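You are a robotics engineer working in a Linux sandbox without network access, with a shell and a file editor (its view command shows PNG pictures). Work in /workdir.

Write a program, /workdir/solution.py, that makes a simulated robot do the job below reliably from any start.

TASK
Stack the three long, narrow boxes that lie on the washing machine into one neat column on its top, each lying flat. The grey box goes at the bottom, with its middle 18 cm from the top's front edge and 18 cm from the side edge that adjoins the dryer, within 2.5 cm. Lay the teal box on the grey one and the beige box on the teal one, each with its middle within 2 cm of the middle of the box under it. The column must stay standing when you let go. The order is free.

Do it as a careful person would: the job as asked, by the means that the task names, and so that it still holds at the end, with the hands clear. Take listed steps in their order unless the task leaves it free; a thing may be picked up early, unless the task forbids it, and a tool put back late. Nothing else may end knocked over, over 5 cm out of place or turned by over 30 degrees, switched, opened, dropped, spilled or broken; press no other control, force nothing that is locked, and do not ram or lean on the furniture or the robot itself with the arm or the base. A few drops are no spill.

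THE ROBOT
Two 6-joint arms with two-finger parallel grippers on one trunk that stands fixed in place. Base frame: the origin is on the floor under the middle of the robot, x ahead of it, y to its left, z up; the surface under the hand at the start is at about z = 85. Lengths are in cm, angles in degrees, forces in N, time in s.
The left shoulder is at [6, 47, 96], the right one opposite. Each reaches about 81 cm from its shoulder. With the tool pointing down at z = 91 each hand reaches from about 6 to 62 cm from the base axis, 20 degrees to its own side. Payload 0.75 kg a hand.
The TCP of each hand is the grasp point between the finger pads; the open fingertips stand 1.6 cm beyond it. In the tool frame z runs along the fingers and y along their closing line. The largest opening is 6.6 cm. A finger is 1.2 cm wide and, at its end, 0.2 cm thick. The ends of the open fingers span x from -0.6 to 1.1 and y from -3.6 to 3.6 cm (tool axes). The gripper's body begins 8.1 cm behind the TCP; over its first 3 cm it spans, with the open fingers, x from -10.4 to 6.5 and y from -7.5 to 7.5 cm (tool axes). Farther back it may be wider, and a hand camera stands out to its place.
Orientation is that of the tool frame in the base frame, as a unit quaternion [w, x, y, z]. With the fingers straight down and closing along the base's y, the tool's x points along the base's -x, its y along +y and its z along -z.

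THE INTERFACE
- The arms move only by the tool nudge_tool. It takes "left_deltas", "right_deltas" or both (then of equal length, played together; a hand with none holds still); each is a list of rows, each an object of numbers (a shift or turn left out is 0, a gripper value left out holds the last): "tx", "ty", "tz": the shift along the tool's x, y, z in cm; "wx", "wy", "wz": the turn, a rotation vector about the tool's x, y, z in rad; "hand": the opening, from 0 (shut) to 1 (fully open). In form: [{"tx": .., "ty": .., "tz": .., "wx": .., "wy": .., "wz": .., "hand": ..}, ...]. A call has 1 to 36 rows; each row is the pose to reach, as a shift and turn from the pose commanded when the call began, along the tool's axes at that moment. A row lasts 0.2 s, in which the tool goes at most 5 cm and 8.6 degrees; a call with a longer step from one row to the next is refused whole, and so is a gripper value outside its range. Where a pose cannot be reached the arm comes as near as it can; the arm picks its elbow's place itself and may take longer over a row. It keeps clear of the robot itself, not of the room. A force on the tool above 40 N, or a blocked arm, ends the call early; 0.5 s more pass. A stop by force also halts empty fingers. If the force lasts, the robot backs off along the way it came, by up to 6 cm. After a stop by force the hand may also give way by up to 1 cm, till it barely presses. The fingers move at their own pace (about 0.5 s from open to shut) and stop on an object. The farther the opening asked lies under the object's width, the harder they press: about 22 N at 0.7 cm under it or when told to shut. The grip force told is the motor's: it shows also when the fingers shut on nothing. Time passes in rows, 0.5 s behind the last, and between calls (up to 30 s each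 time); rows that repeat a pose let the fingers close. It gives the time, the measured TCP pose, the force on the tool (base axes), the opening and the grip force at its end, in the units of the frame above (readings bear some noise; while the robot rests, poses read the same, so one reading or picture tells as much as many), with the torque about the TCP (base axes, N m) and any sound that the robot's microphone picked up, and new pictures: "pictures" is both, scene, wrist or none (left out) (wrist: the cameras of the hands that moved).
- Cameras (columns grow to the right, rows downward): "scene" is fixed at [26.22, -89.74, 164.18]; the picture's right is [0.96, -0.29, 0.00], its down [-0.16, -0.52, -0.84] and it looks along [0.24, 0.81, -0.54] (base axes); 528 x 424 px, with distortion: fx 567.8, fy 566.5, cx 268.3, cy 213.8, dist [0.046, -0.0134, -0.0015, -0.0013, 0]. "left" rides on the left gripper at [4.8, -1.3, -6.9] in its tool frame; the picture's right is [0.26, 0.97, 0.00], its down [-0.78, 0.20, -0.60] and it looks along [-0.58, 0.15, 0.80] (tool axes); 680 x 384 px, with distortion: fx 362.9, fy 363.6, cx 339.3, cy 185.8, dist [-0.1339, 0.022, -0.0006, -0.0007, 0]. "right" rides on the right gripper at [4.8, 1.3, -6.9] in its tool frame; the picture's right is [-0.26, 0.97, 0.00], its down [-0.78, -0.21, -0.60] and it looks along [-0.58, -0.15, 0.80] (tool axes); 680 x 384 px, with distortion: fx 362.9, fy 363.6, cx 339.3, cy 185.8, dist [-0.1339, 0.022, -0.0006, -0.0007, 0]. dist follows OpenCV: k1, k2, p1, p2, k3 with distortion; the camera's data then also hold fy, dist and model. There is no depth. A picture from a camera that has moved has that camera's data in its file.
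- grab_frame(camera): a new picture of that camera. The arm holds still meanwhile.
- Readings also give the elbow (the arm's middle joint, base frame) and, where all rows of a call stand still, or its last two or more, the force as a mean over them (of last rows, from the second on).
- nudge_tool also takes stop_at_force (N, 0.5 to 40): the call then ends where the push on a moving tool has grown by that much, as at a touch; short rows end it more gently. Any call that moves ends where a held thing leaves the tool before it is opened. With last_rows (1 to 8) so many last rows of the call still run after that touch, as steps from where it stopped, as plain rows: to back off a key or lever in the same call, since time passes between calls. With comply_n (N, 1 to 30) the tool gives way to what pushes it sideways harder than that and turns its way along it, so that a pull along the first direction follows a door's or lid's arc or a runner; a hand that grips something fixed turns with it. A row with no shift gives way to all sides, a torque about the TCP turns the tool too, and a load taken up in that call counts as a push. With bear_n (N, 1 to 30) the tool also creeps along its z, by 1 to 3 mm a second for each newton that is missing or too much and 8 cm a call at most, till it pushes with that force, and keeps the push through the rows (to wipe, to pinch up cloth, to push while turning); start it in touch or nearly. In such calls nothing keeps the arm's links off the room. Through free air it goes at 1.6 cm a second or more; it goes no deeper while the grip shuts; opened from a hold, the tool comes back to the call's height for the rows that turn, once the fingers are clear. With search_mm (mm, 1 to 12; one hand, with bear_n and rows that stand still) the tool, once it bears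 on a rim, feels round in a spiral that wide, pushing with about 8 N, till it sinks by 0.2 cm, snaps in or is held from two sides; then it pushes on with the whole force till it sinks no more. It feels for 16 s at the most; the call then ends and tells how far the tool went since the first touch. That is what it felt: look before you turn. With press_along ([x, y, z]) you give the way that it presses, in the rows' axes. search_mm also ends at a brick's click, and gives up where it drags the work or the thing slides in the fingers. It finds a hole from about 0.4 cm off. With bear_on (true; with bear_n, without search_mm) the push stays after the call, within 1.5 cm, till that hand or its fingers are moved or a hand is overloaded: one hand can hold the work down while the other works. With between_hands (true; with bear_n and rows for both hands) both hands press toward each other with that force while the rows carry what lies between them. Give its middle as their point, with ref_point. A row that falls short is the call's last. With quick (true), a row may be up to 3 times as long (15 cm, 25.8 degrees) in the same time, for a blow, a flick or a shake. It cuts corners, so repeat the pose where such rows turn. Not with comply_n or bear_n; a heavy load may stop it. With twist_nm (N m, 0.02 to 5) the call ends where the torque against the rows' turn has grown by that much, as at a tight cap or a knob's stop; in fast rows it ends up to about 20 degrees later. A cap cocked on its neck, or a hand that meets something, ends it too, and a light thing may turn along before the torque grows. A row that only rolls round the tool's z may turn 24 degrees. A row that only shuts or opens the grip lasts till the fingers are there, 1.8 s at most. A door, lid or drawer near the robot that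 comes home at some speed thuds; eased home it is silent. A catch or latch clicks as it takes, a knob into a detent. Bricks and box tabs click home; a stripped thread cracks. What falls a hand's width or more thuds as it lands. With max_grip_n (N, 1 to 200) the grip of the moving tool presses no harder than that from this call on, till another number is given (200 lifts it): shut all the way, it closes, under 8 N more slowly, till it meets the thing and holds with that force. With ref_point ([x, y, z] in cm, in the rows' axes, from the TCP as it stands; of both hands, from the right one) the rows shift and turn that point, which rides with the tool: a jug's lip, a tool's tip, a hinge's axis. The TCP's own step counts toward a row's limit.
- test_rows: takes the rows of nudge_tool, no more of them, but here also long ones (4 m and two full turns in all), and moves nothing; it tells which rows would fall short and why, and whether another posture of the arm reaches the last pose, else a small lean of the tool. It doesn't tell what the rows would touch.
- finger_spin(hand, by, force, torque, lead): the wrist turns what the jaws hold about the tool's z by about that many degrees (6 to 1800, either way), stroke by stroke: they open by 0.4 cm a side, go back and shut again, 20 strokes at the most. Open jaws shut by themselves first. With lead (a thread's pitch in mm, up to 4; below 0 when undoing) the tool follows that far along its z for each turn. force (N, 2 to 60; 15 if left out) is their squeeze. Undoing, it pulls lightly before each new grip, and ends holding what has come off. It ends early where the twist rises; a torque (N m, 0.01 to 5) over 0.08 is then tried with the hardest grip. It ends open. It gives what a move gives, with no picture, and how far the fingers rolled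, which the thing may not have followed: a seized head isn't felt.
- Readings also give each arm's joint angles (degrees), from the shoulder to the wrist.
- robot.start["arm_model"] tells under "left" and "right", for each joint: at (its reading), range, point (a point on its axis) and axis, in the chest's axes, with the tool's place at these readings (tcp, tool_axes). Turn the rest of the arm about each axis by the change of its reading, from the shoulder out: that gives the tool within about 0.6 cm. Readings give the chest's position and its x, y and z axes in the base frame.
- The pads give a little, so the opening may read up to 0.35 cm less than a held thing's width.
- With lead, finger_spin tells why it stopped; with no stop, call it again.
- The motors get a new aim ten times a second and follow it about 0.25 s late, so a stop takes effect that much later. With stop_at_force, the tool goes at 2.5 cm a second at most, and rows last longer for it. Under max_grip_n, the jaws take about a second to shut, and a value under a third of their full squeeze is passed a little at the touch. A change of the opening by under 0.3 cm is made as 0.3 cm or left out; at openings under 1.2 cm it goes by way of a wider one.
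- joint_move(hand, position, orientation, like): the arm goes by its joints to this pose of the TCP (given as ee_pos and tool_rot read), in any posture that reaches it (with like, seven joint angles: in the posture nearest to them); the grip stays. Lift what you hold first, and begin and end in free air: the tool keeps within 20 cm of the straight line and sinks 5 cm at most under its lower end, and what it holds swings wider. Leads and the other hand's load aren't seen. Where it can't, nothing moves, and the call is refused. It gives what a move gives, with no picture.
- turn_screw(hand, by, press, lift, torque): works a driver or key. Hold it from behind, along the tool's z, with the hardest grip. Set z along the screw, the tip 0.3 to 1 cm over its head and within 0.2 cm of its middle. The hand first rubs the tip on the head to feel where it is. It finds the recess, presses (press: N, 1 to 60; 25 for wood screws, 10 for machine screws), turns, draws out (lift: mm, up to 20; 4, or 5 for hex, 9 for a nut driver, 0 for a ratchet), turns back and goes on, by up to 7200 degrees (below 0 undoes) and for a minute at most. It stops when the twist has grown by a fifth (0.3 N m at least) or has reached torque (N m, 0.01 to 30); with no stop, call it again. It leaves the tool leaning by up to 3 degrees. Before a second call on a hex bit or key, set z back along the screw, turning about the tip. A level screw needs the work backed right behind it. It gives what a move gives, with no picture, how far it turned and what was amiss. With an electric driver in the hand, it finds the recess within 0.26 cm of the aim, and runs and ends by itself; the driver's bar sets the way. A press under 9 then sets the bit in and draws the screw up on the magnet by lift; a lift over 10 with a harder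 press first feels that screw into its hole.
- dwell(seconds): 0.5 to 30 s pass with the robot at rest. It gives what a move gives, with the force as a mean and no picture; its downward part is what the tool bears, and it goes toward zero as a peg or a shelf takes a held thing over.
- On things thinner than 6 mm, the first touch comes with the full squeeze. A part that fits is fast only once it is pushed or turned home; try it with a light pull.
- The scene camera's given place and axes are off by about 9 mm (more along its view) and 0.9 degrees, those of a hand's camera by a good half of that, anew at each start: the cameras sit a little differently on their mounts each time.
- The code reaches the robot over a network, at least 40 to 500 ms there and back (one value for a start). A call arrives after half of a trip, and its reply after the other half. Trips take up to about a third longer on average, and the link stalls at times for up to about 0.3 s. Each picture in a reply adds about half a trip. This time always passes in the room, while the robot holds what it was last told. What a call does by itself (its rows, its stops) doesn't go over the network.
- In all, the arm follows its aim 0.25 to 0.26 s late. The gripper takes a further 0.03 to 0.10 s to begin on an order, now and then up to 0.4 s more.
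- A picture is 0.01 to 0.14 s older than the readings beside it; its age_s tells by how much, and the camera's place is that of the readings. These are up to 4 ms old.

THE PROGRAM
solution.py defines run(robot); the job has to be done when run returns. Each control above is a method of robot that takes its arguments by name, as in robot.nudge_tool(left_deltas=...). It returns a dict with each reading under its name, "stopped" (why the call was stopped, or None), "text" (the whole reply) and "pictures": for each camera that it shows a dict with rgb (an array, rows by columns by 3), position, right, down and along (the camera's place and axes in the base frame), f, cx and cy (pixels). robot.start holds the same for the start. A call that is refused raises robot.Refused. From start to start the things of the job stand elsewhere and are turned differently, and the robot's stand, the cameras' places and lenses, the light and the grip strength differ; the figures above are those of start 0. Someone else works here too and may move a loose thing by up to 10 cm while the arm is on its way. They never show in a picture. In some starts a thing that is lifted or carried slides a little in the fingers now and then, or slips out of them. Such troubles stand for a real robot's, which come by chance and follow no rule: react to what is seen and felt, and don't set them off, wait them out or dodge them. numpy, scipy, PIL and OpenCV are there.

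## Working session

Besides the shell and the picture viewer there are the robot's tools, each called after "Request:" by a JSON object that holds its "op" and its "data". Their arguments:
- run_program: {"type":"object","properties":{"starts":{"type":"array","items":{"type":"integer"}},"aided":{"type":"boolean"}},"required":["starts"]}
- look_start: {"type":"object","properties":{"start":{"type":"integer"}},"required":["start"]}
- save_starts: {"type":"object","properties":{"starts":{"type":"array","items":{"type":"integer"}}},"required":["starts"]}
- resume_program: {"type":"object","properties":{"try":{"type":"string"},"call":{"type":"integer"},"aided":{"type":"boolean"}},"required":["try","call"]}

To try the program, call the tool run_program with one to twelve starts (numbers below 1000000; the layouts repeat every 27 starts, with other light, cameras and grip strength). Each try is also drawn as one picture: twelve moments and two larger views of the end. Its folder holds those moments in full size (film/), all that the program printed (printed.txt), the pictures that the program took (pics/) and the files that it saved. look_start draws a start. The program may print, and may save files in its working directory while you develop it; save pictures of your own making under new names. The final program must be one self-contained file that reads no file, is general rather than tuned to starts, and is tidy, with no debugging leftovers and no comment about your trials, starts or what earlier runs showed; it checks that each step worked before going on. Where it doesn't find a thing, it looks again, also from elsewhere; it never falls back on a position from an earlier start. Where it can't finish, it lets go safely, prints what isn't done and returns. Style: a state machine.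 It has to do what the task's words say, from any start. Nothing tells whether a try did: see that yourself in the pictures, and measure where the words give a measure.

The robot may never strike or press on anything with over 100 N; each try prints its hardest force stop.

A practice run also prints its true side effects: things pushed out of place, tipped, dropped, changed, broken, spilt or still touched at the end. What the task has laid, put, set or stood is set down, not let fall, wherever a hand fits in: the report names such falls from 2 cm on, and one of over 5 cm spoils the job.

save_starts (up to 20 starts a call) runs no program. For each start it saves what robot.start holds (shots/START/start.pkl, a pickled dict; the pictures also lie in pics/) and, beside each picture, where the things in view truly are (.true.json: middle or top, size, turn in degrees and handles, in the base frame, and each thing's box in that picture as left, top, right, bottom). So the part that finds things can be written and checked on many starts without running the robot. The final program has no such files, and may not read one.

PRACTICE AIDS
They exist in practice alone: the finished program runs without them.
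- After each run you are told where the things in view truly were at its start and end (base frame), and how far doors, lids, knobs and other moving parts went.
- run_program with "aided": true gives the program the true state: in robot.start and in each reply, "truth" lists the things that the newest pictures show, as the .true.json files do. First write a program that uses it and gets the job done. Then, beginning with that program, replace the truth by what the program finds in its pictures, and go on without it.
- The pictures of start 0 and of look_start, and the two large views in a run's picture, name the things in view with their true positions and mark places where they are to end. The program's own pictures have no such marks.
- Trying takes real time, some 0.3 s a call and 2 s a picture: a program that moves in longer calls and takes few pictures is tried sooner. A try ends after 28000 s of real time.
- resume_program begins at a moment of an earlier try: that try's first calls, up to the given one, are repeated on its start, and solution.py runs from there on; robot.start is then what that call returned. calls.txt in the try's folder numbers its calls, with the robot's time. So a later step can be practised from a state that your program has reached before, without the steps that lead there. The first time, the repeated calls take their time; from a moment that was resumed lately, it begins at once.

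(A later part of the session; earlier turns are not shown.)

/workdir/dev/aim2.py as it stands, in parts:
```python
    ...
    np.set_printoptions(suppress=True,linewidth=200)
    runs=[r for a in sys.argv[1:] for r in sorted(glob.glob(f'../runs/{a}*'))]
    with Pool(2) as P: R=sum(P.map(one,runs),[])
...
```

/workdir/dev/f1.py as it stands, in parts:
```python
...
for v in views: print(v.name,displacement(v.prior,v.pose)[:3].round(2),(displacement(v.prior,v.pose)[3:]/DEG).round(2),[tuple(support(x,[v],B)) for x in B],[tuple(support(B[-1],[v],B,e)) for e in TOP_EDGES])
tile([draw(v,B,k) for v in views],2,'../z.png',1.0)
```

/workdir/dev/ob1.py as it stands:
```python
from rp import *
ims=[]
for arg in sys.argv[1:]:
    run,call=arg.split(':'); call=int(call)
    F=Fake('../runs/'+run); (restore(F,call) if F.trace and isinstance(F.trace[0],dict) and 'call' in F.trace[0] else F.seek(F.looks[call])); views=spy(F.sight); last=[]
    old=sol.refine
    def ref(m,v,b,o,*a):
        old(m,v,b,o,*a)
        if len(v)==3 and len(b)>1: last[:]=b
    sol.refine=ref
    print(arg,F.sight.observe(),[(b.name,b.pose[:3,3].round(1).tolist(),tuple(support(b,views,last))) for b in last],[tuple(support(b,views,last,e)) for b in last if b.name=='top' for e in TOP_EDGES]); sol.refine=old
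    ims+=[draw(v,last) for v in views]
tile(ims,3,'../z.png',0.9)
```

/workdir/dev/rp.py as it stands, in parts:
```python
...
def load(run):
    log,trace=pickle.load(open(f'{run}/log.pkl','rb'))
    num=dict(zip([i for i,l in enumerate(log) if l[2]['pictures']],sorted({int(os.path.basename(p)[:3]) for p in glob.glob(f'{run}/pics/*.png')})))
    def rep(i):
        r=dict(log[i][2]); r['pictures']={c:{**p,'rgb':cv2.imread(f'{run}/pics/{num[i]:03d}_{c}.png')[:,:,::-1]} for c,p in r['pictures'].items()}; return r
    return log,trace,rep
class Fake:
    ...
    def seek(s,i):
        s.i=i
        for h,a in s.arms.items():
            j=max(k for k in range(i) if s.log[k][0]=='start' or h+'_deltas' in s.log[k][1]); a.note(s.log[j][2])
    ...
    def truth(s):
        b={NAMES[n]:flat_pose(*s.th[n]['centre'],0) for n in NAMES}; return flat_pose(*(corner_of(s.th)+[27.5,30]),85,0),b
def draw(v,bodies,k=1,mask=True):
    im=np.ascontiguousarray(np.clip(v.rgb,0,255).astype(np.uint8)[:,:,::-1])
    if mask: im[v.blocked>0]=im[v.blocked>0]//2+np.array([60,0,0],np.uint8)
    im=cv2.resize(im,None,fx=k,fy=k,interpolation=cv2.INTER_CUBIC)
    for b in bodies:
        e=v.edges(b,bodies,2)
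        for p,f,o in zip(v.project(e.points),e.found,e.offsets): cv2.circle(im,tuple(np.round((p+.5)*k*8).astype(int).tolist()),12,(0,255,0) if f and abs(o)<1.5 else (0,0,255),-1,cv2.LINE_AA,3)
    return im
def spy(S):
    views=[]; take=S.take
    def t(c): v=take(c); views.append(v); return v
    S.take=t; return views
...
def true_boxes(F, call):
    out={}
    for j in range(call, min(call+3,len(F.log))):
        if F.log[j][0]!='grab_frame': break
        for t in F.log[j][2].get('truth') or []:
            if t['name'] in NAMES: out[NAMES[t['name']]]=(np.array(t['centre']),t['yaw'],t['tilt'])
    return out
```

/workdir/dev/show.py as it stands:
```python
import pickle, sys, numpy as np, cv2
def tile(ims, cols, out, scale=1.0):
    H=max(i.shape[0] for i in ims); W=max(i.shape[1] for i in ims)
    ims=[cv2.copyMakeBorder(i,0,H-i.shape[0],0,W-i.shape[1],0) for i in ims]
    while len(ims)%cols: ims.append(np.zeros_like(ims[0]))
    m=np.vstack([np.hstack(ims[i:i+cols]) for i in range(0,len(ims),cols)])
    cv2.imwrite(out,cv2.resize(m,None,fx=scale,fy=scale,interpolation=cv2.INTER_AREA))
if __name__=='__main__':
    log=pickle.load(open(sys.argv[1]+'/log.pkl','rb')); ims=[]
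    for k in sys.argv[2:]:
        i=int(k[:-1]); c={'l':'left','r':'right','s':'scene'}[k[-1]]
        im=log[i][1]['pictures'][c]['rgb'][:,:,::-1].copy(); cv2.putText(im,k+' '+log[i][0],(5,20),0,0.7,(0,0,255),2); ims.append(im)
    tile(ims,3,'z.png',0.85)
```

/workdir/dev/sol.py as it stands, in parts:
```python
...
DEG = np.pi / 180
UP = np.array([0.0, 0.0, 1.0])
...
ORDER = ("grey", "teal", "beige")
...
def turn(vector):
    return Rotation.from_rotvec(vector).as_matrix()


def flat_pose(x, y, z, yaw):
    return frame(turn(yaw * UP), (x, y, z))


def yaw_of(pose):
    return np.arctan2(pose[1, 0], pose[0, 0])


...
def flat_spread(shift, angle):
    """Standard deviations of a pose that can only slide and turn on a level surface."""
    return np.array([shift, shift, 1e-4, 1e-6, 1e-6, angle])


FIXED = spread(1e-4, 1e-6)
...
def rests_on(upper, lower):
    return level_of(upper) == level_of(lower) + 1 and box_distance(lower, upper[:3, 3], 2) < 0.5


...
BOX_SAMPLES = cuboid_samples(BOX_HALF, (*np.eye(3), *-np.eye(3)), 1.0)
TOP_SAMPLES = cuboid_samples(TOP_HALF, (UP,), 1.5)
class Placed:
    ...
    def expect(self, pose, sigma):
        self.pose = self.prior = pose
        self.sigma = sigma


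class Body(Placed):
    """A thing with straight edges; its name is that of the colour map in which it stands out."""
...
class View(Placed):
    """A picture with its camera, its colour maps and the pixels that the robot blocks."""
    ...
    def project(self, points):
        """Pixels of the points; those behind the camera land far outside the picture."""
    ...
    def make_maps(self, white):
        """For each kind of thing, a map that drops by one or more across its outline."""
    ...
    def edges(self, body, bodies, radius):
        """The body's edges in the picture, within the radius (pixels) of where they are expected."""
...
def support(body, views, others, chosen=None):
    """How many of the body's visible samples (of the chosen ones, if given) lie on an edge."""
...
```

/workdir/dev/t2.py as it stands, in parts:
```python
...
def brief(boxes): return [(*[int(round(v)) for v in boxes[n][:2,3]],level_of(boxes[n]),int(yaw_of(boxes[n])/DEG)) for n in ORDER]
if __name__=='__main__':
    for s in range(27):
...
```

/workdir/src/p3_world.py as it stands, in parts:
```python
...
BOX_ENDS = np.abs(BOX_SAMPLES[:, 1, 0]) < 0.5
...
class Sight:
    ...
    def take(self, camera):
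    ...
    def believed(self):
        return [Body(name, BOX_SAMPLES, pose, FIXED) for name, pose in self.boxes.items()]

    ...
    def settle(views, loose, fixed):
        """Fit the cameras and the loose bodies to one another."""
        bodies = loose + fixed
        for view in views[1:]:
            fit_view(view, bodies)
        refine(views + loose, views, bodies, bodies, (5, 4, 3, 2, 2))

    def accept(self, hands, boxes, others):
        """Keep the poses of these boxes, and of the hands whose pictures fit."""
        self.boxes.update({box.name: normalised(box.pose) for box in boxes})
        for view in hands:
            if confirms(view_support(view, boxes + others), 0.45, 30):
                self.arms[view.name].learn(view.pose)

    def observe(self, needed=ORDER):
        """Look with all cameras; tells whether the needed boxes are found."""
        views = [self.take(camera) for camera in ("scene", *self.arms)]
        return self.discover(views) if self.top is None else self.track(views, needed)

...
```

Request:
{"op": "run_program", "data": {"starts": [23,24,25,26,2], "aided": true}}

```text
start 23: the program ran to its end; ended at 273 s after 166 calls; force stops 0; side effects: none; picture: runs/014_start23/film.png
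truly, at the start (base frame, cm): foil box middle [58.6, 32.2, 87.5], turned 0.0 degrees; cling wrap box middle [56.3, -4.2, 87.5], turned 0.0 degrees; baking paper box middle [51.0, 16.6, 87.5], turned 0.0 degrees; washing machine start button middle [26.4, -5.5, 76.0], slid to -0.0 (shut 0.0, open 0.2); washing machine power button middle [26.4, 5.0, 76.0], slid to -0.0 (shut 0.0, open 0.2); tumble dryer water tank middle [31.8, -24.2, 76.8], slid to 0.0 (shut 0.0, open 20.0); washing machine program dial middle [25.6, 20.5, 77.6], turned to 0.0 degrees (shut 0.0, open 315.0); hand towel middle [40.3, -45.0, 85.8], its own corners [[23.2, -32.5, 79.3], [22.6, -33.3, 80.4], [21.7, -33.7, 81.1], [21.5, -32.9, 84.1]], 24% lying open
truly, at the end (base frame, cm): foil box middle [44.8, 7.6, 87.5], turned 0.0 degrees; washing machine top top [54.5, 20.0, 85.0], turned -90.0 degrees; cling wrap box middle [44.8, 7.9, 92.5], turned -1.0 degrees; baking paper box middle [44.6, 7.7, 97.5], turned -2.0 degrees; washing machine program dial middle [25.6, 20.5, 77.6], turned to 0.0 degrees (shut 0.0, open 315.0); tumble dryer program dial middle [23.6, -42.5, 77.6], turned to 0.0 degrees (shut 0.0, open 315.0)
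truly, parts that move: washing machine start button slides from 0 (shut) to 2 (open) mm: -0 at the start, -0 to -0 on the way, -0 at the end; washing machine power button slides from 0 (shut) to 2 (open) mm: -0 at the start, -0 to -0 on the way, -0 at the end; tumble dryer water tank slides from 0 (shut) to 200 (open) mm: 0 at the start, 0 to 0 on the way, 0 at the end; washing machine program dial turns from 0 (shut) to 315 (open) degrees: 0 at the start, 0 to 0 on the way, 0 at the end; tumble dryer program dial turns from 0 (shut) to 315 (open) degrees: 0 at the start, 0 to 0 on the way, 0 at the end; washing machine water valve turns from 0 (shut) to 90 (open) degrees: 90 at the start, 90 to 90 on the way, 90 at the end; washing machine soap drawer slides from 0 (shut) to 200 (open) mm: 0 at the start, 0 to 0 on the way, 0 at the end; washing machine drum turns from 0 (shut) to 120 (open) degrees: 0 at the start, 0 to 0 on the way, 0 at the end
5 right teal drag-> (38.4,-3.9,L0,-1) p25 o10.5 e3.0
   FAULT grey (0, 2.2, 0)
25 left grey -> (44.9,10.4,L0,-1) p0 o-0.0 e2.7
47 left beige drag-> (47.3,21.7,L0,-3) p35 o13.0 e2.4
63 left grey -> (44.9,8.2,L0,-1) p25 o-0.0 e3.0
   FAULT teal (0, 1.6, 0)
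85 left teal -> (45.0,9.6,L1,-1) p33 o-0.0 e3.0
   !! 95 stopped in row 8 (left hand): the held thing left the tool; the commanded pose is now the measured one []
The teal box has slipped out of the fingers.
100 left teal -> (44.9,8.0,L1,-1) p29 o-0.0 e3.0
   FAULT beige (-2.5, 0, 0)
122 left beige -> (42.5,8.3,L2,-2) p29 o-0.0 e3.0
144 left beige -> (45.0,8.1,L2,-2) p29 o-0.0 e3.0
The column stands: grey 0.3 cm off, teal 0.2 cm off, beige 0.2 cm off

start 24: the program ran to its end; ended at 148 s after 92 calls; force stops 0; side effects: cling wrap box tipped; picture: runs/014_start24/film.png
truly, at the start (base frame, cm): foil box middle [62.9, 32.7, 87.5], turned 0.0 degrees; washing machine top top [54.5, 20.0, 85.0], turned -90.0 degrees; cling wrap box middle [48.8, -4.8, 87.5], turned 0.0 degrees; baking paper box middle [52.1, 18.1, 87.5], turned 0.0 degrees; washing machine start button middle [26.4, -5.5, 76.0], slid to -0.0 (shut 0.0, open 0.2); tumble dryer water tank middle [31.8, -24.2, 76.8], slid to 0.0 (shut 0.0, open 20.0); washing machine program dial middle [25.6, 20.5, 77.6], turned to 0.0 degrees (shut 0.0, open 315.0)
truly, at the end (base frame, cm): foil box middle [45.1, 7.7, 87.5], turned -1.0 degrees; cling wrap box middle [45.2, 14.0, 87.5], turned -4.0 degrees; baking paper box middle [45.1, 20.5, 87.5], turned 0.0 degrees; washing machine program dial middle [25.6, 20.5, 77.6], turned to 0.0 degrees (shut 0.0, open 315.0)
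truly, parts that move: washing machine start button slides from 0 (shut) to 2 (open) mm: -0 at the start, -0 to -0 on the way, -0 at the end; tumble dryer water tank slides from 0 (shut) to 200 (open) mm: 0 at the start, 0 to 0 on the way, 0 at the end; washing machine program dial turns from 0 (shut) to 315 (open) degrees: 0 at the start, 0 to 0 on the way, 0 at the end; washing machine power button slides from 0 (shut) to 2 (open) mm: -0 at the start, -0 to -0 on the way, -0 at the end; washing machine water valve turns from 0 (shut) to 90 (open) degrees: 90 at the start, 90 to 90 on the way, 90 at the end; clothespin box lid turns from 0 (shut) to 100 (open) degrees: -0 at the start, -0 to -0 on the way, -0 at the end; washing machine soap drawer slides from 0 (shut) to 200 (open) mm: 0 at the start, 0 to 0 on the way, 0 at the end; tumble dryer program dial turns from 0 (shut) to 315 (open) degrees: 0 at the start, 0 to 0 on the way, 0 at the end
5 right teal -> (41.0,-3.1,L0,-0) p25 o-0.0 e3.0
26 left grey -> (45.0,7.9,L0,-0) p25 o-0.0 e3.0
48 left beige -> (45.1,20.9,L0,-0) p25 o-0.0 e3.0
   FAULT teal (0, 3.2, 0)
70 left teal -> (45.3,11.0,L1,-1) p33 o0.8 e2.5
No arm can bring the next box.
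Not done. Not known to be in place: teal, beige

start 25: the program ran to its end; ended at 209 s after 139 calls; force stops 0; side effects: none; picture: runs/014_start25/film.png
truly, at the start (base frame, cm): foil box middle [50.3, 33.0, 87.5], turned 0.0 degrees; washing machine top top [54.5, 20.0, 85.0], turned -90.0 degrees; cling wrap box middle [49.3, -6.0, 87.5], turned 0.0 degrees; baking paper box middle [62.7, 17.3, 87.5], turned 0.0 degrees; washing machine program dial middle [25.6, 20.5, 77.6], turned to 0.0 degrees (shut 0.0, open 315.0); washing machine soap drawer middle [34.7, 38.6, 77.0], slid to 0.0 (shut 0.0, open 20.0); tumble dryer water tank middle [31.8, -24.2, 76.8], slid to 0.0 (shut 0.0, open 20.0)
truly, at the end (base frame, cm): foil box middle [44.7, 8.0, 87.5], turned -1.0 degrees; washing machine top top [54.5, 20.0, 85.0], turned -90.0 degrees; cling wrap box middle [44.7, 8.0, 92.5], turned -1.0 degrees; baking paper box middle [44.5, 8.0, 97.5], turned -1.0 degrees; washing machine program dial middle [25.6, 20.5, 77.6], turned to 0.0 degrees (shut 0.0, open 315.0); tumble dryer water tank middle [31.8, -24.2, 76.8], slid to 0.0 (shut 0.0, open 20.0); tumble dryer program dial middle [23.6, -42.5, 77.6], turned to 0.0 degrees (shut 0.0, open 315.0)
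truly, parts that move: washing machine program dial turns from 0 (shut) to 315 (open) degrees: 0 at the start, 0 to 0 on the way, 0 at the end; washing machine soap drawer slides from 0 (shut) to 200 (open) mm: 0 at the start, 0 to 0 on the way, 0 at the end; tumble dryer water tank slides from 0 (shut) to 200 (open) mm: 0 at the start, 0 to 0 on the way, 0 at the end; tumble dryer program dial turns from 0 (shut) to 315 (open) degrees: 0 at the start, 0 to 0 on the way, 0 at the end; washing machine start button slides from 0 (shut) to 2 (open) mm: -0 at the start, -0 to -0 on the way, -0 at the end; washing machine power button slides from 0 (shut) to 2 (open) mm: -0 at the start, -0 to -0 on the way, -0 at the end; washing machine water valve turns from 0 (shut) to 90 (open) degrees: 90 at the start, 90 to 90 on the way, 90 at the end; clothespin box lid turns from 0 (shut) to 100 (open) degrees: -0 at the start, -0 to -0 on the way, -0 at the end
5 right teal -> (36.7,-3.6,L0,-0) p25 o-0.0 e3.0
27 left grey -> (44.8,7.4,L0,-0) p25 o-0.0 e3.0
49 left beige -> (44.8,20.4,L0,-0) p33 o0.8 e3.0
   FAULT teal (-2, 5.5, 35)
72 left teal -> (43.0,13.2,L1,33) p29 o-0.0 e3.0
94 left teal -> (44.8,7.7,L1,-2) p29 o-0.0 e3.0
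117 left beige -> (44.9,7.8,L2,-2) p29 o-0.0 e3.0
The column stands: grey 0.3 cm off, teal 0.0 cm off, beige 0.0 cm off

start 26: the program ran to its end; ended at 347 s after 139 calls; force stops 0; side effects: none; picture: runs/014_start26/film.png
truly, at the start (base frame, cm): foil box middle [51.3, 33.7, 87.5], turned 0.0 degrees; washing machine top top [54.5, 20.0, 85.0], turned -90.0 degrees; cling wrap box middle [58.9, -5.8, 87.5], turned 0.0 degrees; baking paper box middle [52.8, 16.9, 87.5], turned 0.0 degrees; washing machine start button middle [26.4, -5.5, 76.0], slid to -0.0 (shut 0.0, open 0.2); tumble dryer water tank middle [31.8, -24.2, 76.8], slid to 0.0 (shut 0.0, open 20.0); washing machine program dial middle [25.6, 20.5, 77.6], turned to 0.0 degrees (shut 0.0, open 315.0); washing machine soap drawer middle [34.7, 38.5, 77.0], slid to 0.0 (shut 0.0, open 20.0); hand towel middle [40.3, -45.0, 85.8], its own corners [[23.2, -32.5, 79.3], [22.6, -33.3, 80.4], [21.7, -33.7, 81.1], [21.5, -32.9, 84.1]], 24% lying open
truly, at the end (base frame, cm): foil box middle [44.6, 7.7, 87.5], turned 0.0 degrees; washing machine top top [54.5, 20.0, 85.0], turned -90.0 degrees; cling wrap box middle [44.6, -1.1, 87.5], turned 0.0 degrees; baking paper box middle [44.4, 7.4, 92.5], turned 0.0 degrees; washing machine program dial middle [25.6, 20.5, 77.6], turned to 0.0 degrees (shut 0.0, open 315.0)
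truly, parts that move: washing machine start button slides from 0 (shut) to 2 (open) mm: -0 at the start, -0 to -0 on the way, -0 at the end; tumble dryer water tank slides from 0 (shut) to 200 (open) mm: 0 at the start, 0 to 0 on the way, 0 at the end; washing machine program dial turns from 0 (shut) to 315 (open) degrees: 0 at the start, 0 to 0 on the way, 0 at the end; washing machine soap drawer slides from 0 (shut) to 200 (open) mm: 0 at the start, 0 to 0 on the way, 0 at the end; tumble dryer program dial turns from 0 (shut) to 315 (open) degrees: 0 at the start, 0 to 0 on the way, 0 at the end; washing machine power button slides from 0 (shut) to 2 (open) mm: -0 at the start, -0 to -0 on the way, -0 at the end; washing machine water valve turns from 0 (shut) to 90 (open) degrees: 90 at the start, 90 to 90 on the way, 90 at the end; washing machine drum turns from 0 (shut) to 120 (open) degrees: 0 at the start, 0 to 0 on the way, 0 at the end
5 right teal drag-> (36.9,-6.1,L0,0) p25 o10.5 e3.0
A box is no longer where it was.
13 left teal drag-> (44.2,-1.6,L0,-0) p35 o10.5 e3.0
30 left grey -> (44.5,7.7,L0,0) p0 o-0.0 e3.0
52 left beige -> (44.4,20.7,L0,0) p33 o-0.0 e2.7
A box is no longer where it was.
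65 left beige -> (44.4,20.7,L0,0) p33 o-0.0 e2.6
A box is no longer where it was.
79 left beige -> (44.4,20.7,L0,0) p33 o-0.0 e2.6
A box is no longer where it was.
93 left beige -> (44.4,20.7,L0,0) p33 o-0.0 e2.6
   FAULT teal swap
116 left beige -> (44.5,7.5,L1,-0) p29 o-0.0 e3.0
No arm can bring the next box.
Not done. Not known to be in place: grey, teal, beige

start 2: the program ran to its end; ended at 209 s after 119 calls; force stops 0; side effects: none; picture: runs/014_start2/film.png
truly, at the start (base frame, cm): foil box middle [55.6, 33.7, 87.5], turned 0.0 degrees; washing machine top top [54.5, 20.0, 85.0], turned -90.0 degrees; cling wrap box middle [51.5, -5.3, 87.5], turned 0.0 degrees; baking paper box middle [60.4, 22.0, 87.5], turned 0.0 degrees; washing machine start button middle [26.4, -5.5, 76.0], slid to -0.0 (shut 0.0, open 0.2); washing machine power button middle [26.4, 5.0, 76.0], slid to -0.0 (shut 0.0, open 0.2); tumble dryer water tank middle [31.8, -24.2, 76.8], slid to 0.0 (shut 0.0, open 20.0); washing machine soap drawer middle [34.7, 38.5, 77.0], slid to 0.0 (shut 0.0, open 20.0)
truly, at the end (base frame, cm): foil box middle [44.9, 7.6, 87.5], turned 0.0 degrees; washing machine top top [54.5, 20.0, 85.0], turned -90.0 degrees; cling wrap box middle [44.7, 7.4, 92.5], turned 0.0 degrees; baking paper box middle [44.5, 7.3, 97.5], turned 0.0 degrees; washing machine program dial middle [25.6, 20.5, 77.6], turned to 0.0 degrees (shut 0.0, open 315.0)
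truly, parts that move: washing machine start button slides from 0 (shut) to 2 (open) mm: -0 at the start, -0 to -0 on the way, -0 at the end; washing machine power button slides from 0 (shut) to 2 (open) mm: -0 at the start, -0 to -0 on the way, -0 at the end; tumble dryer water tank slides from 0 (shut) to 200 (open) mm: 0 at the start, 0 to 0 on the way, 0 at the end; washing machine soap drawer slides from 0 (shut) to 200 (open) mm: 0 at the start, 0 to 0 on the way, 0 at the end; washing machine program dial turns from 0 (shut) to 315 (open) degrees: 0 at the start, 0 to 0 on the way, 0 at the end; washing machine water valve turns from 0 (shut) to 90 (open) degrees: 90 at the start, 90 to 90 on the way, 90 at the end; clothespin box lid turns from 0 (shut) to 100 (open) degrees: -0 at the start, -0 to -0 on the way, -0 at the end; tumble dryer program dial turns from 0 (shut) to 315 (open) degrees: 0 at the start, 0 to 0 on the way, 0 at the end
5 right teal -> (41.1,-3.1,L0,0) p33 o0.8 e3.0
A box is no longer where it was.
13 right teal drag-> (37.8,-4.8,L0,0) p25 o10.5 e3.0
31 left grey -> (45.0,7.9,L0,0) p25 o-0.0 e3.0
53 left teal -> (45.1,7.7,L1,0) p33 o0.8 e2.5
   FAULT beige (0, -3.2, 0)
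75 left beige -> (45.0,4.4,L2,-0) p29 o-0.0 e3.0
97 left beige -> (45.0,7.5,L2,-0) p33 o0.8 e0.6
The column stands: grey 0.3 cm off, teal 0.2 cm off, beige 0.3 cm off
```

```bash
cd /workdir; grep -E "SURVEY ->|APPROACH ->" runs/014_start26/trace.txt | cut -c1-150; grep -E "SURVEY ->|APPROACH ->" runs/014_start2/trace.txt | tail -4| cut -c1-150; cd dev; OMP_NUM_THREADS=1 python3 ob1.py 014_start26:50 014_start26:54 014_start26:58 014_start26:137
```

```text
5 SURVEY -> PLAN 5.3s  b(52.9,16.8,L0,0)e[0.1,-0.1] t(58.9,-6.1,L0,0)e[-0.0,-0.3] g(51.1,33.6,L0,0)e[-0.2,-0.1]
9 APPROACH -> SURVEY 5.5s  b(52.7,16.8,L0,0)e[-0.1,-0.1] t(58.3,2.3,L0,0)e[-0.0,-0.3] g(51.1,33.6,L0,0)e[-0.2,-0.1]
13 SURVEY -> PLAN 3.6s  b(52.8,16.8,L0,0)e[0.0,-0.1] t(58.3,2.4,L0,-0)e[-0.0,-0.2] g(51.1,33.6,L0,0)e[-0.2,-0.1]
17 APPROACH -> GRASP 0.6s  b(52.8,16.8,L0,0)e[0.0,-0.1] t(58.3,2.4,L0,-0)e[-0.0,-0.2] g(51.2,33.6,L0,0)e[-0.1,-0.1]
30 SURVEY -> PLAN 2.8s  b(52.7,16.8,L0,0)e[-0.1,-0.1] t(44.5,-1.4,L0,1)e[-0.1,-0.3] g(51.1,33.6,L0,0)e[-0.2,-0.1]
34 APPROACH -> GRASP 0.6s  b(52.7,16.8,L0,0)e[-0.1,-0.1] t(44.6,-1.3,L0,1)e[-0.0,-0.2] g(51.1,33.7,L0,0)e[-0.2,-0.0]
52 SURVEY -> PLAN 7.5s  b(52.7,16.7,L0,0)e[-0.1,-0.2] t(44.5,-1.3,L0,1)e[-0.1,-0.2] g(44.4,7.4,L0,-0)e[-0.1,-0.4]
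56 APPROACH -> SURVEY 5.3s  b(52.7,16.8,L0,0)e[-0.1,-0.1] t(44.5,-1.2,L0,0)e[-0.1,-0.1] g(40.3,-1.8,L1,3)e[-4.2,-9.6]
65 SURVEY -> PLAN 15.9s  b(52.6,16.7,L0,0)e[-0.2,-0.2] t(44.4,-1.4,L0,1)e[-0.2,-0.3] g(44.4,7.5,L0,-0)e[-0.1,-0.3]
70 APPROACH -> SURVEY 3.4s  b(52.7,16.8,L0,0)e[-0.1,-0.1] t(44.5,-1.2,L0,0)e[-0.1,-0.1] g(40.3,-0.9,L1,11)e[-4.2,-8.7]
79 SURVEY -> PLAN 15.4s  b(52.7,16.7,L0,0)e[-0.1,-0.2] t(44.4,-1.4,L0,1)e[-0.2,-0.3] g(44.3,7.5,L0,-0)e[-0.2,-0.3]
84 APPROACH -> SURVEY 3.8s  b(52.8,16.8,L0,0)e[-0.0,-0.1] t(44.4,-1.2,L0,0)e[-0.2,-0.1] g(40.4,-0.9,L1,11)e[-4.1,-8.7]
93 SURVEY -> PLAN 14.9s  b(52.6,16.7,L0,0)e[-0.2,-0.2] t(44.5,-1.4,L0,1)e[-0.1,-0.3] g(44.3,7.5,L0,-0)e[-0.2,-0.3]
98 APPROACH -> GRASP 4.3s  b(52.8,16.9,L0,0)e[-0.0,-0.0] t(44.5,-1.2,L0,0)e[-0.1,-0.1] g(44.4,7.7,L0,-0)e[-0.1,-0.1]
116 SURVEY -> PLAN 4.2s  b(44.8,20.6,L0,-0)e[0.1,-0.0] t(44.6,-1.3,L0,1)e[-0.0,-0.2] g(44.5,7.5,L0,-0)e[-0.0,-0.3]
120 APPROACH -> GRASP 0.6s  b(44.7,20.6,L0,-0)e[-0.0,0.0] t(44.6,-1.2,L0,0)e[-0.0,-0.1] g(44.4,7.6,L0,-0)e[-0.1,-0.2]
139 SURVEY -> PLAN 7.6s  b(46.9,2.5,L0,0)e[2.5,-4.9] t(44.6,-1.1,L0,0)e[0.0,-0.0] g(40.9,0.7,L1,-0)e[-3.7,-7.0]
79 APPROACH -> GRASP 2.0s  b(60.8,22.1,L0,0)e[0.4,0.1] t(45.0,7.5,L1,-0)e[0.3,0.0] g(45.2,7.7,L0,0)e[0.3,0.1]
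97 SURVEY -> PLAN 4.2s  b(44.6,-2.9,L0,0)e[0.1,-6.7] t(45.0,7.5,L1,-0)e[0.3,0.1] g(45.2,7.7,L0,0)e[0.3,0.1]
101 APPROACH -> GRASP 2.5s  b(44.6,-2.9,L0,-0)e[0.1,-6.7] t(45.1,7.6,L1,-0)e[0.4,0.2] g(45.2,7.7,L0,0)e[0.3,0.1]
119 SURVEY -> PLAN 3.9s  b(44.9,7.4,L2,-0)e[0.4,0.1] t(45.1,7.6,L1,-0)e[0.4,0.2] g(45.2,7.7,L0,0)e[0.3,0.1]
014_start26:50 True [('beige', [52.7, 16.7, 87.5], (128, 212)), ('teal', [44.5, -1.3, 87.5], (169, 222)), ('grey', [44.4, 7.4, 87.5], (134, 226)), ('top', [53.9, 19.7, 85.0], (318, 345))] [(95, 99), (89, 94), (46, 64), (88, 88)]
014_start26:54 True [('beige', [52.7, 16.8, 87.5], (107, 189)), ('teal', [44.5, -1.2, 87.5], (45, 50)), ('grey', [40.3, -1.8, 90.6], (71, 93)), ('top', [53.9, 19.7, 85.0], (198, 210))] [(84, 85), (59, 61), (27, 35), (28, 29)]
014_start26:58 False [('teal', [44.6, -1.3, 87.5], (115, 142)), ('grey', [40.3, -1.8, 90.6], (85, 184)), ('beige', [52.7, 16.8, 87.5], (109, 244)), ('top', [53.9, 19.7, 85.0], (268, 301))] [(95, 99), (82, 94), (40, 57), (51, 51)]
014_start26:137 True [('beige', [46.9, 2.5, 87.5], (43, 97)), ('teal', [44.6, -1.1, 87.5], (54, 70)), ('grey', [40.9, 0.7, 94.8], (187, 250)), ('top', [53.9, 19.7, 85.0], (259, 292))] [(95, 99), (82, 94), (46, 63), (36, 36)]
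```

View /workdir/z.png

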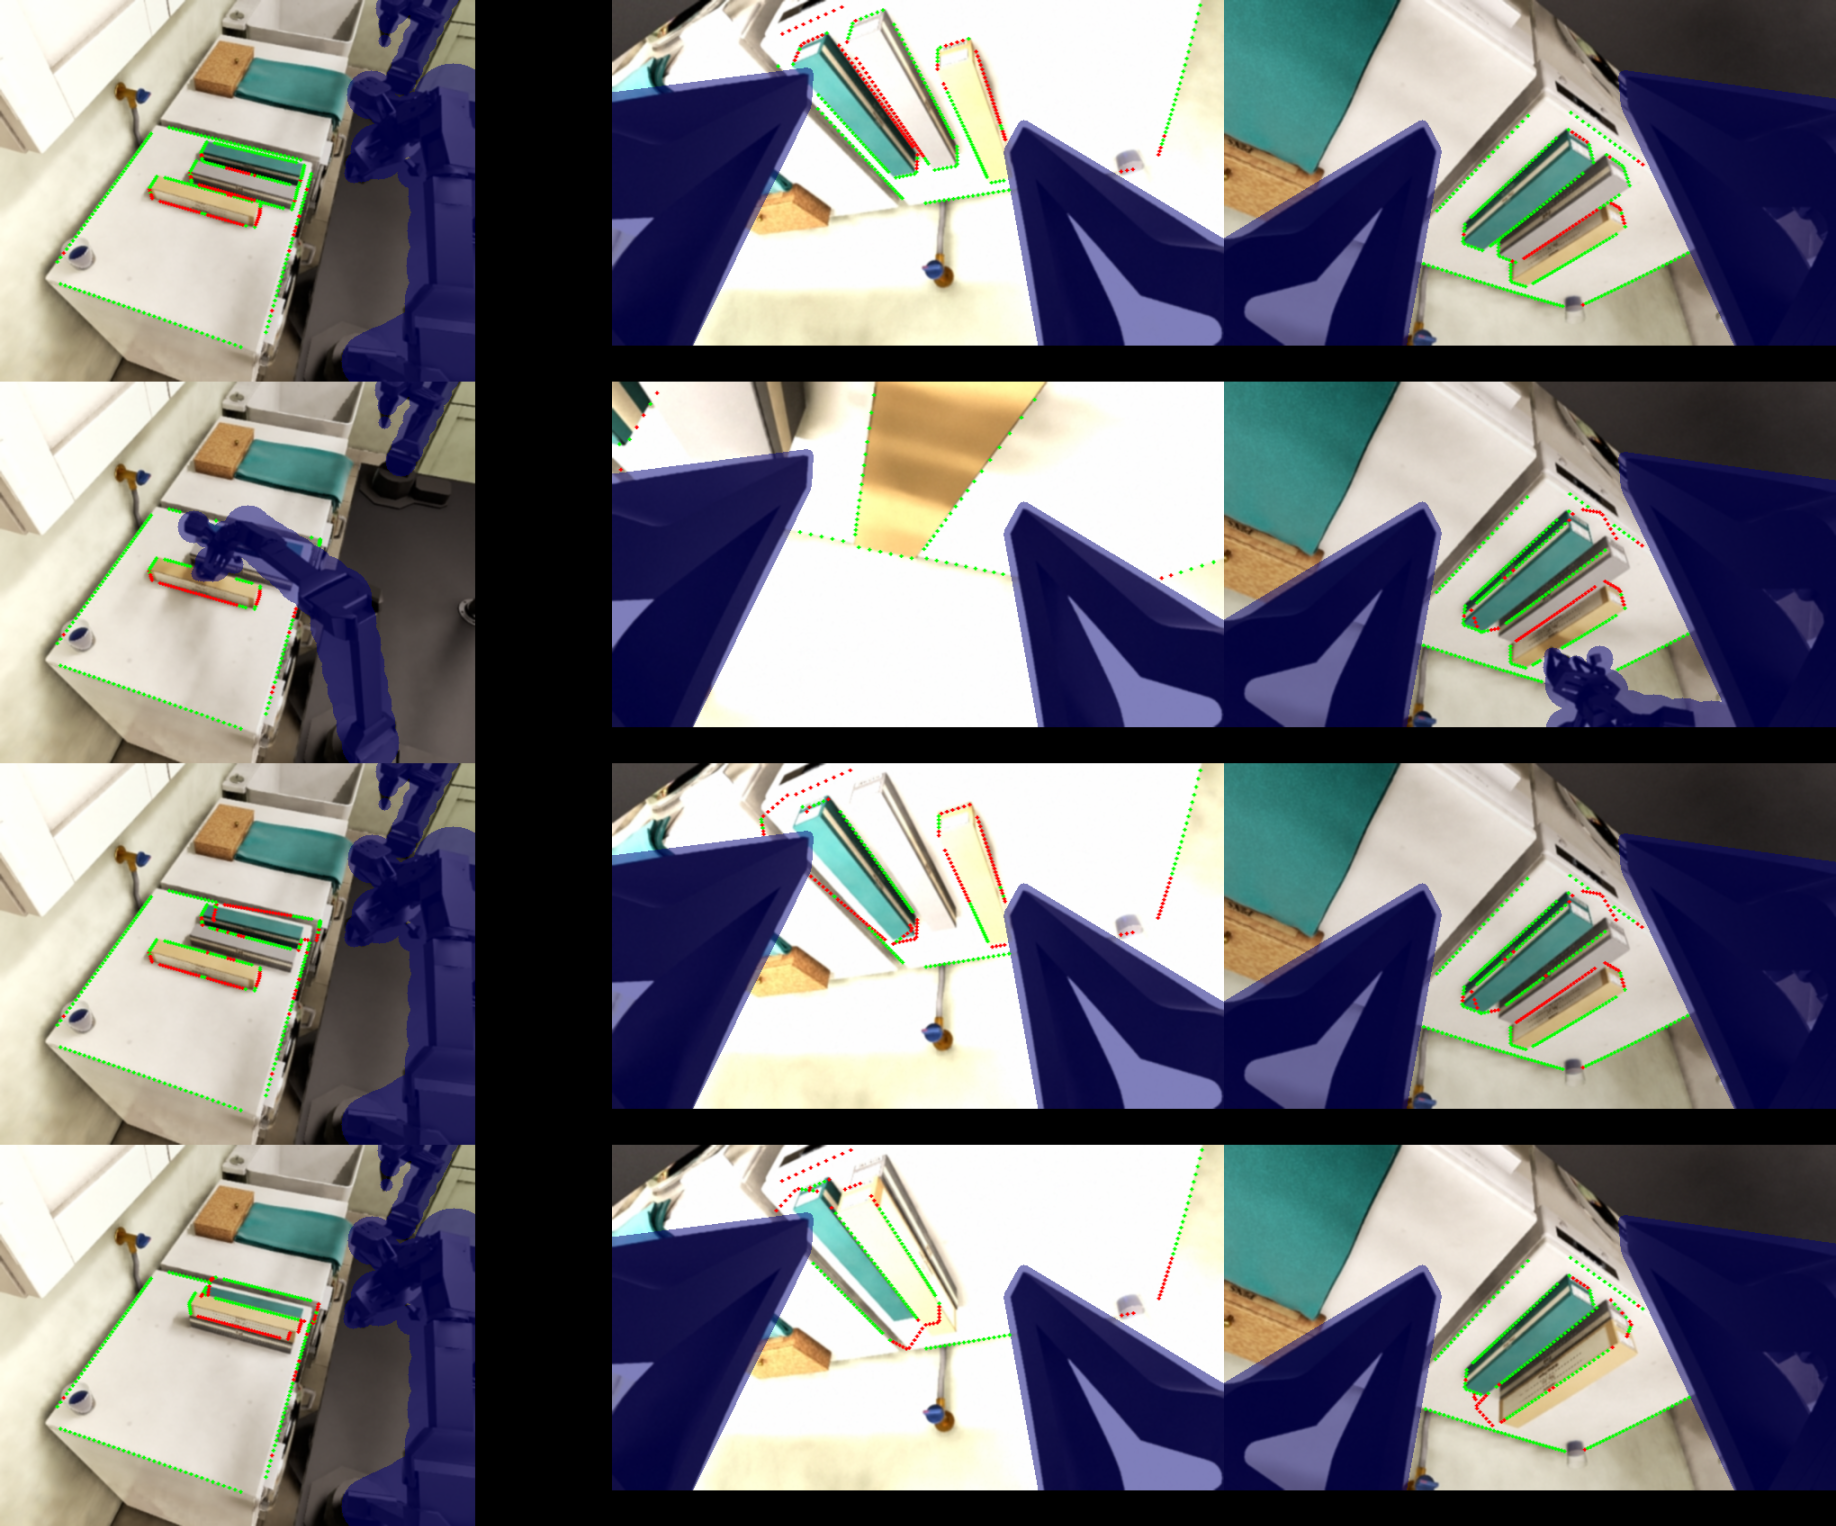

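```bash
cd /workdir/dev && export OMP_NUM_THREADS=1 && cat > mk.py <<'EOF'
"""cache of views with good camera poses and true box poses"""
from rp import *
from multiprocessing import Pool
sol.search_leaning=lambda *a: None
def one(run):
    F=Fake(run); out=[]; views=spy(F.sight)
    for call in F.looks:
        t=min((t for t in F.trace if t['call']>=call),key=lambda t:t['call'])
        if t['state'] not in('SURVEY','APPROACH'): continue
        k=F.trace.index(t) if False else [i for i,u in enumerate(F.trace) if u is t][0]
        if t['state']=='APPROACH' and F.trace[k+1]['state']=='SURVEY' and '26' not in run: continue
        views.clear(); F.seek(call)
        if F.sight.top is None:
            if not F.sight.observe(): continue
            tb=true_boxes(F,call); off=np.mean([F.sight.boxes[n][:3,3]-tb[n][0] for n in tb],axis=0); c0=np.mean([tb[n][0] for n in tb],axis=0); yaw=np.mean([yaw_of(F.sight.boxes[n]) for n in tb]); truth=dict(tb)
        else:
            truth.update(true_boxes(F,call))
            F.sight.boxes={n:flat_pose(*(turn(yaw*UP)@(T[0]-c0)+c0+off)[:2],T[0][2],T[1]*DEG+yaw) for n,T in truth.items()}
            want=dict(F.sight.boxes)
            vs=[F.sight.take(c) for c in ('scene','left','right')]; B=F.sight.believed()
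            for b in B: b.sigma=flat_spread(0.15,0.5*DEG)
            top=Body('top',TOP_SAMPLES,F.sight.top,FIXED); F.sight.settle(vs,B,[top]); F.sight.accept(vs[1:],B,[top])
        out.append(dict(run=run,call=call,state=t['state'],boxes=dict(F.sight.boxes),top=F.sight.top,whites=dict(F.sight.whites),poses=[v.pose for v in views],blocked=[np.packbits(v.blocked>0) for v in views]))
    return out
if __name__=='__main__':
    runs=[r for a in sys.argv[1:] for r in sorted(glob.glob(f'../runs/{a}*'))]
    with Pool(2) as P: R=sum(P.map(one,runs,1),[])
    pickle.dump(R,open('obs.pkl','wb')); print(len(R))
EOF
time python3 mk.py 009 010 011 014
cat > ld.py <<'EOF'
from rp import *
OBS=pickle.load(open('obs.pkl','rb')); _F={}
def views_of(o):
    if o['run'] not in _F: _F[o['run']]=load(o['run'])
    rep=_F[o['run']][2]; vs=[]
    for k,c in enumerate(('scene','left','right')):
        v=View(c,rep(o['call']+k)['pictures'][c]); v.make_maps(o['whites'][c]); v.expect(o['poses'][k],FIXED)
        v.blocked=np.unpackbits(o['blocked'][k]).reshape(v.blocked.shape)*np.uint8(255); vs.append(v)
    return vs
def boxes_of(o): return [Body(n,BOX_SAMPLES,o['boxes'][n],FIXED) for n in ORDER]
EOF
cat > s1.py <<'EOF'
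from ld import *
R=[]
for o in OBS:
    vs=views_of(o); B=boxes_of(o)
    for b in B:
        s=support(b,vs,B); cov=any(rests_on(c.pose,b.pose) for c in B); e=support(b,vs,B,BOX_ENDS)
        R.append((round(s.found/max(s.visible,1),2),round(e.found/max(e.visible,1),2),b.name,cov,os.path.basename(o['run']),o['call'],o['state'][0],[tuple(support(b,[v],B)) for v in vs]))
for n in ORDER:
    for cov in (0,1):
        a=[r[:2] for r in R if r[2]==n and r[3]==cov]
        if a: print(n,cov,len(a),np.percentile(a,[0,2,10,50],axis=0).T.round(2).tolist())
for r in sorted(r for r in R if not r[3])[:int(sys.argv[1])]: print(r)
EOF
python3 s1.py 22
```

```text
291
grey 0 210 [[0.53, 0.58, 0.76, 0.89], [0.59, 0.69, 0.75, 0.87]]
grey 1 81 [[0.61, 0.68, 0.82, 0.93], [0.54, 0.61, 0.71, 0.82]]
teal 0 265 [[0.57, 0.74, 0.82, 0.9], [0.39, 0.52, 0.57, 0.7]]
teal 1 26 [[0.52, 0.54, 0.62, 0.74], [0.18, 0.28, 0.42, 0.48]]
beige 0 291 [[0.0, 0.55, 0.66, 0.8], [0.0, 0.5, 0.67, 0.84]]
(0.0, 0.0, 'beige', False, '014_start2', 95, 'S', [(0, 86), (0, 33), (0, 49)])
(0.0, 0.0, 'beige', False, '014_start2', 99, 'A', [(0, 86), (0, 0), (0, 6)])
(0.44, 0.58, 'beige', False, '014_start26', 137, 'S', [(51, 86), (18, 86), (45, 86)])
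(0.51, 0.49, 'beige', False, '011_start20', 47, 'A', [(42, 86), (0, 0), (9, 14)])
(0.52, 0.48, 'beige', False, '014_start26', 58, 'S', [(42, 86), (23, 74), (45, 53)])
(0.53, 0.53, 'beige', False, '014_start26', 86, 'S', [(41, 86), (23, 73), (48, 53)])
(0.53, 0.73, 'grey', False, '014_start26', 86, 'S', [(49, 86), (43, 86), (27, 54)])
(0.54, 0.77, 'grey', False, '014_start26', 58, 'S', [(50, 86), (46, 86), (26, 54)])
(0.56, 0.5, 'beige', False, '011_start14', 67, 'A', [(44, 86), (10, 10), (0, 0)])
(0.56, 0.63, 'beige', False, '014_start26', 63, 'S', [(44, 73), (27, 86), (47, 52)])
(0.56, 0.83, 'beige', False, '010_start7', 94, 'A', [(48, 86), (0, 0), (0, 0)])
(0.57, 0.56, 'teal', False, '010_start12', 7, 'A', [(8, 86), (79, 86), (29, 31)])
(0.57, 0.61, 'beige', False, '014_start26', 91, 'S', [(45, 73), (28, 86), (47, 52)])
(0.57, 0.76, 'grey', False, '014_start26', 54, 'A', [(16, 21), (6, 9), (26, 54)])
(0.57, 0.9, 'beige', False, '011_start16', 51, 'S', [(31, 86), (44, 75), (41, 42)])
(0.58, 0.52, 'beige', False, '014_start26', 72, 'S', [(42, 86), (36, 73), (46, 53)])
(0.58, 0.78, 'grey', False, '014_start26', 96, 'A', [(17, 22), (4, 8), (28, 54)])
(0.58, 0.82, 'grey', False, '014_start26', 72, 'S', [(51, 86), (53, 86), (26, 54)])
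(0.58, 0.85, 'grey', False, '014_start26', 50, 'S', [(51, 86), (55, 86), (26, 54)])
(0.58, 0.91, 'beige', False, '011_start16', 43, 'S', [(31, 86), (45, 75), (41, 41)])
(0.59, 0.5, 'beige', False, '014_start26', 7, 'A', [(44, 86), (46, 72), (8, 8)])
(0.59, 0.63, 'teal', False, '014_start24', 90, 'S', [(26, 48), (54, 78), (23, 49)])
real	2m20.513s
user	4m9.904s
sys	0m0.802s
```

```bash
cd /workdir/dev && export OMP_NUM_THREADS=1 && cat > zm.py <<'EOF'
from ld import *
ims=[]
for arg in sys.argv[1:]:
    run,call,name,cam=arg.split(':'); o=[o for o in OBS if o['run'].endswith(run) and o['call']==int(call)][0]
    v=views_of(o)['slr'.index(cam)]; B=boxes_of(o); k=4
    c=v.project(o['boxes'][name][:3,3]); im=draw(v,[b for b in B if b.name==name],k,False) if 0 else None
    im=cv2.resize(np.ascontiguousarray(np.clip(v.rgb,0,255).astype(np.uint8)[:,:,::-1]),None,fx=k,fy=k,interpolation=cv2.INTER_CUBIC)
    m=cv2.cvtColor(cv2.resize((np.clip(v.maps[name],0,2)*127).astype(np.uint8),None,fx=k,fy=k,interpolation=cv2.INTER_NEAREST),cv2.COLOR_GRAY2BGR)
    e=v.edges([b for b in B if b.name==name][0],B,2)
    for p,f,d in zip(v.project(e.points),e.found,e.offsets): cv2.circle(m,tuple(np.round((p+.5)*k).astype(int).tolist()),2,(0,255,0) if f and abs(d)<1.5 else (0,200,255) if f else (0,0,255),-1)
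    sl=np.s_[max(0,int(c[1]-50)*k):int(c[1]+50)*k,max(0,int(c[0]-85)*k):int(c[0]+85)*k]
    ims+=[im[sl],m[sl]]
tile(ims,4,'../z.png',0.7)
EOF
python3 zm.py 011_start20:47:beige:s 011_start16:51:beige:s 014_start26:58:beige:s 014_start26:58:beige:l 014_start26:58:grey:s 014_start26:58:grey:r 014_start26:58:grey:l 014_start26:137:beige:r
```

```text
(no output)
```

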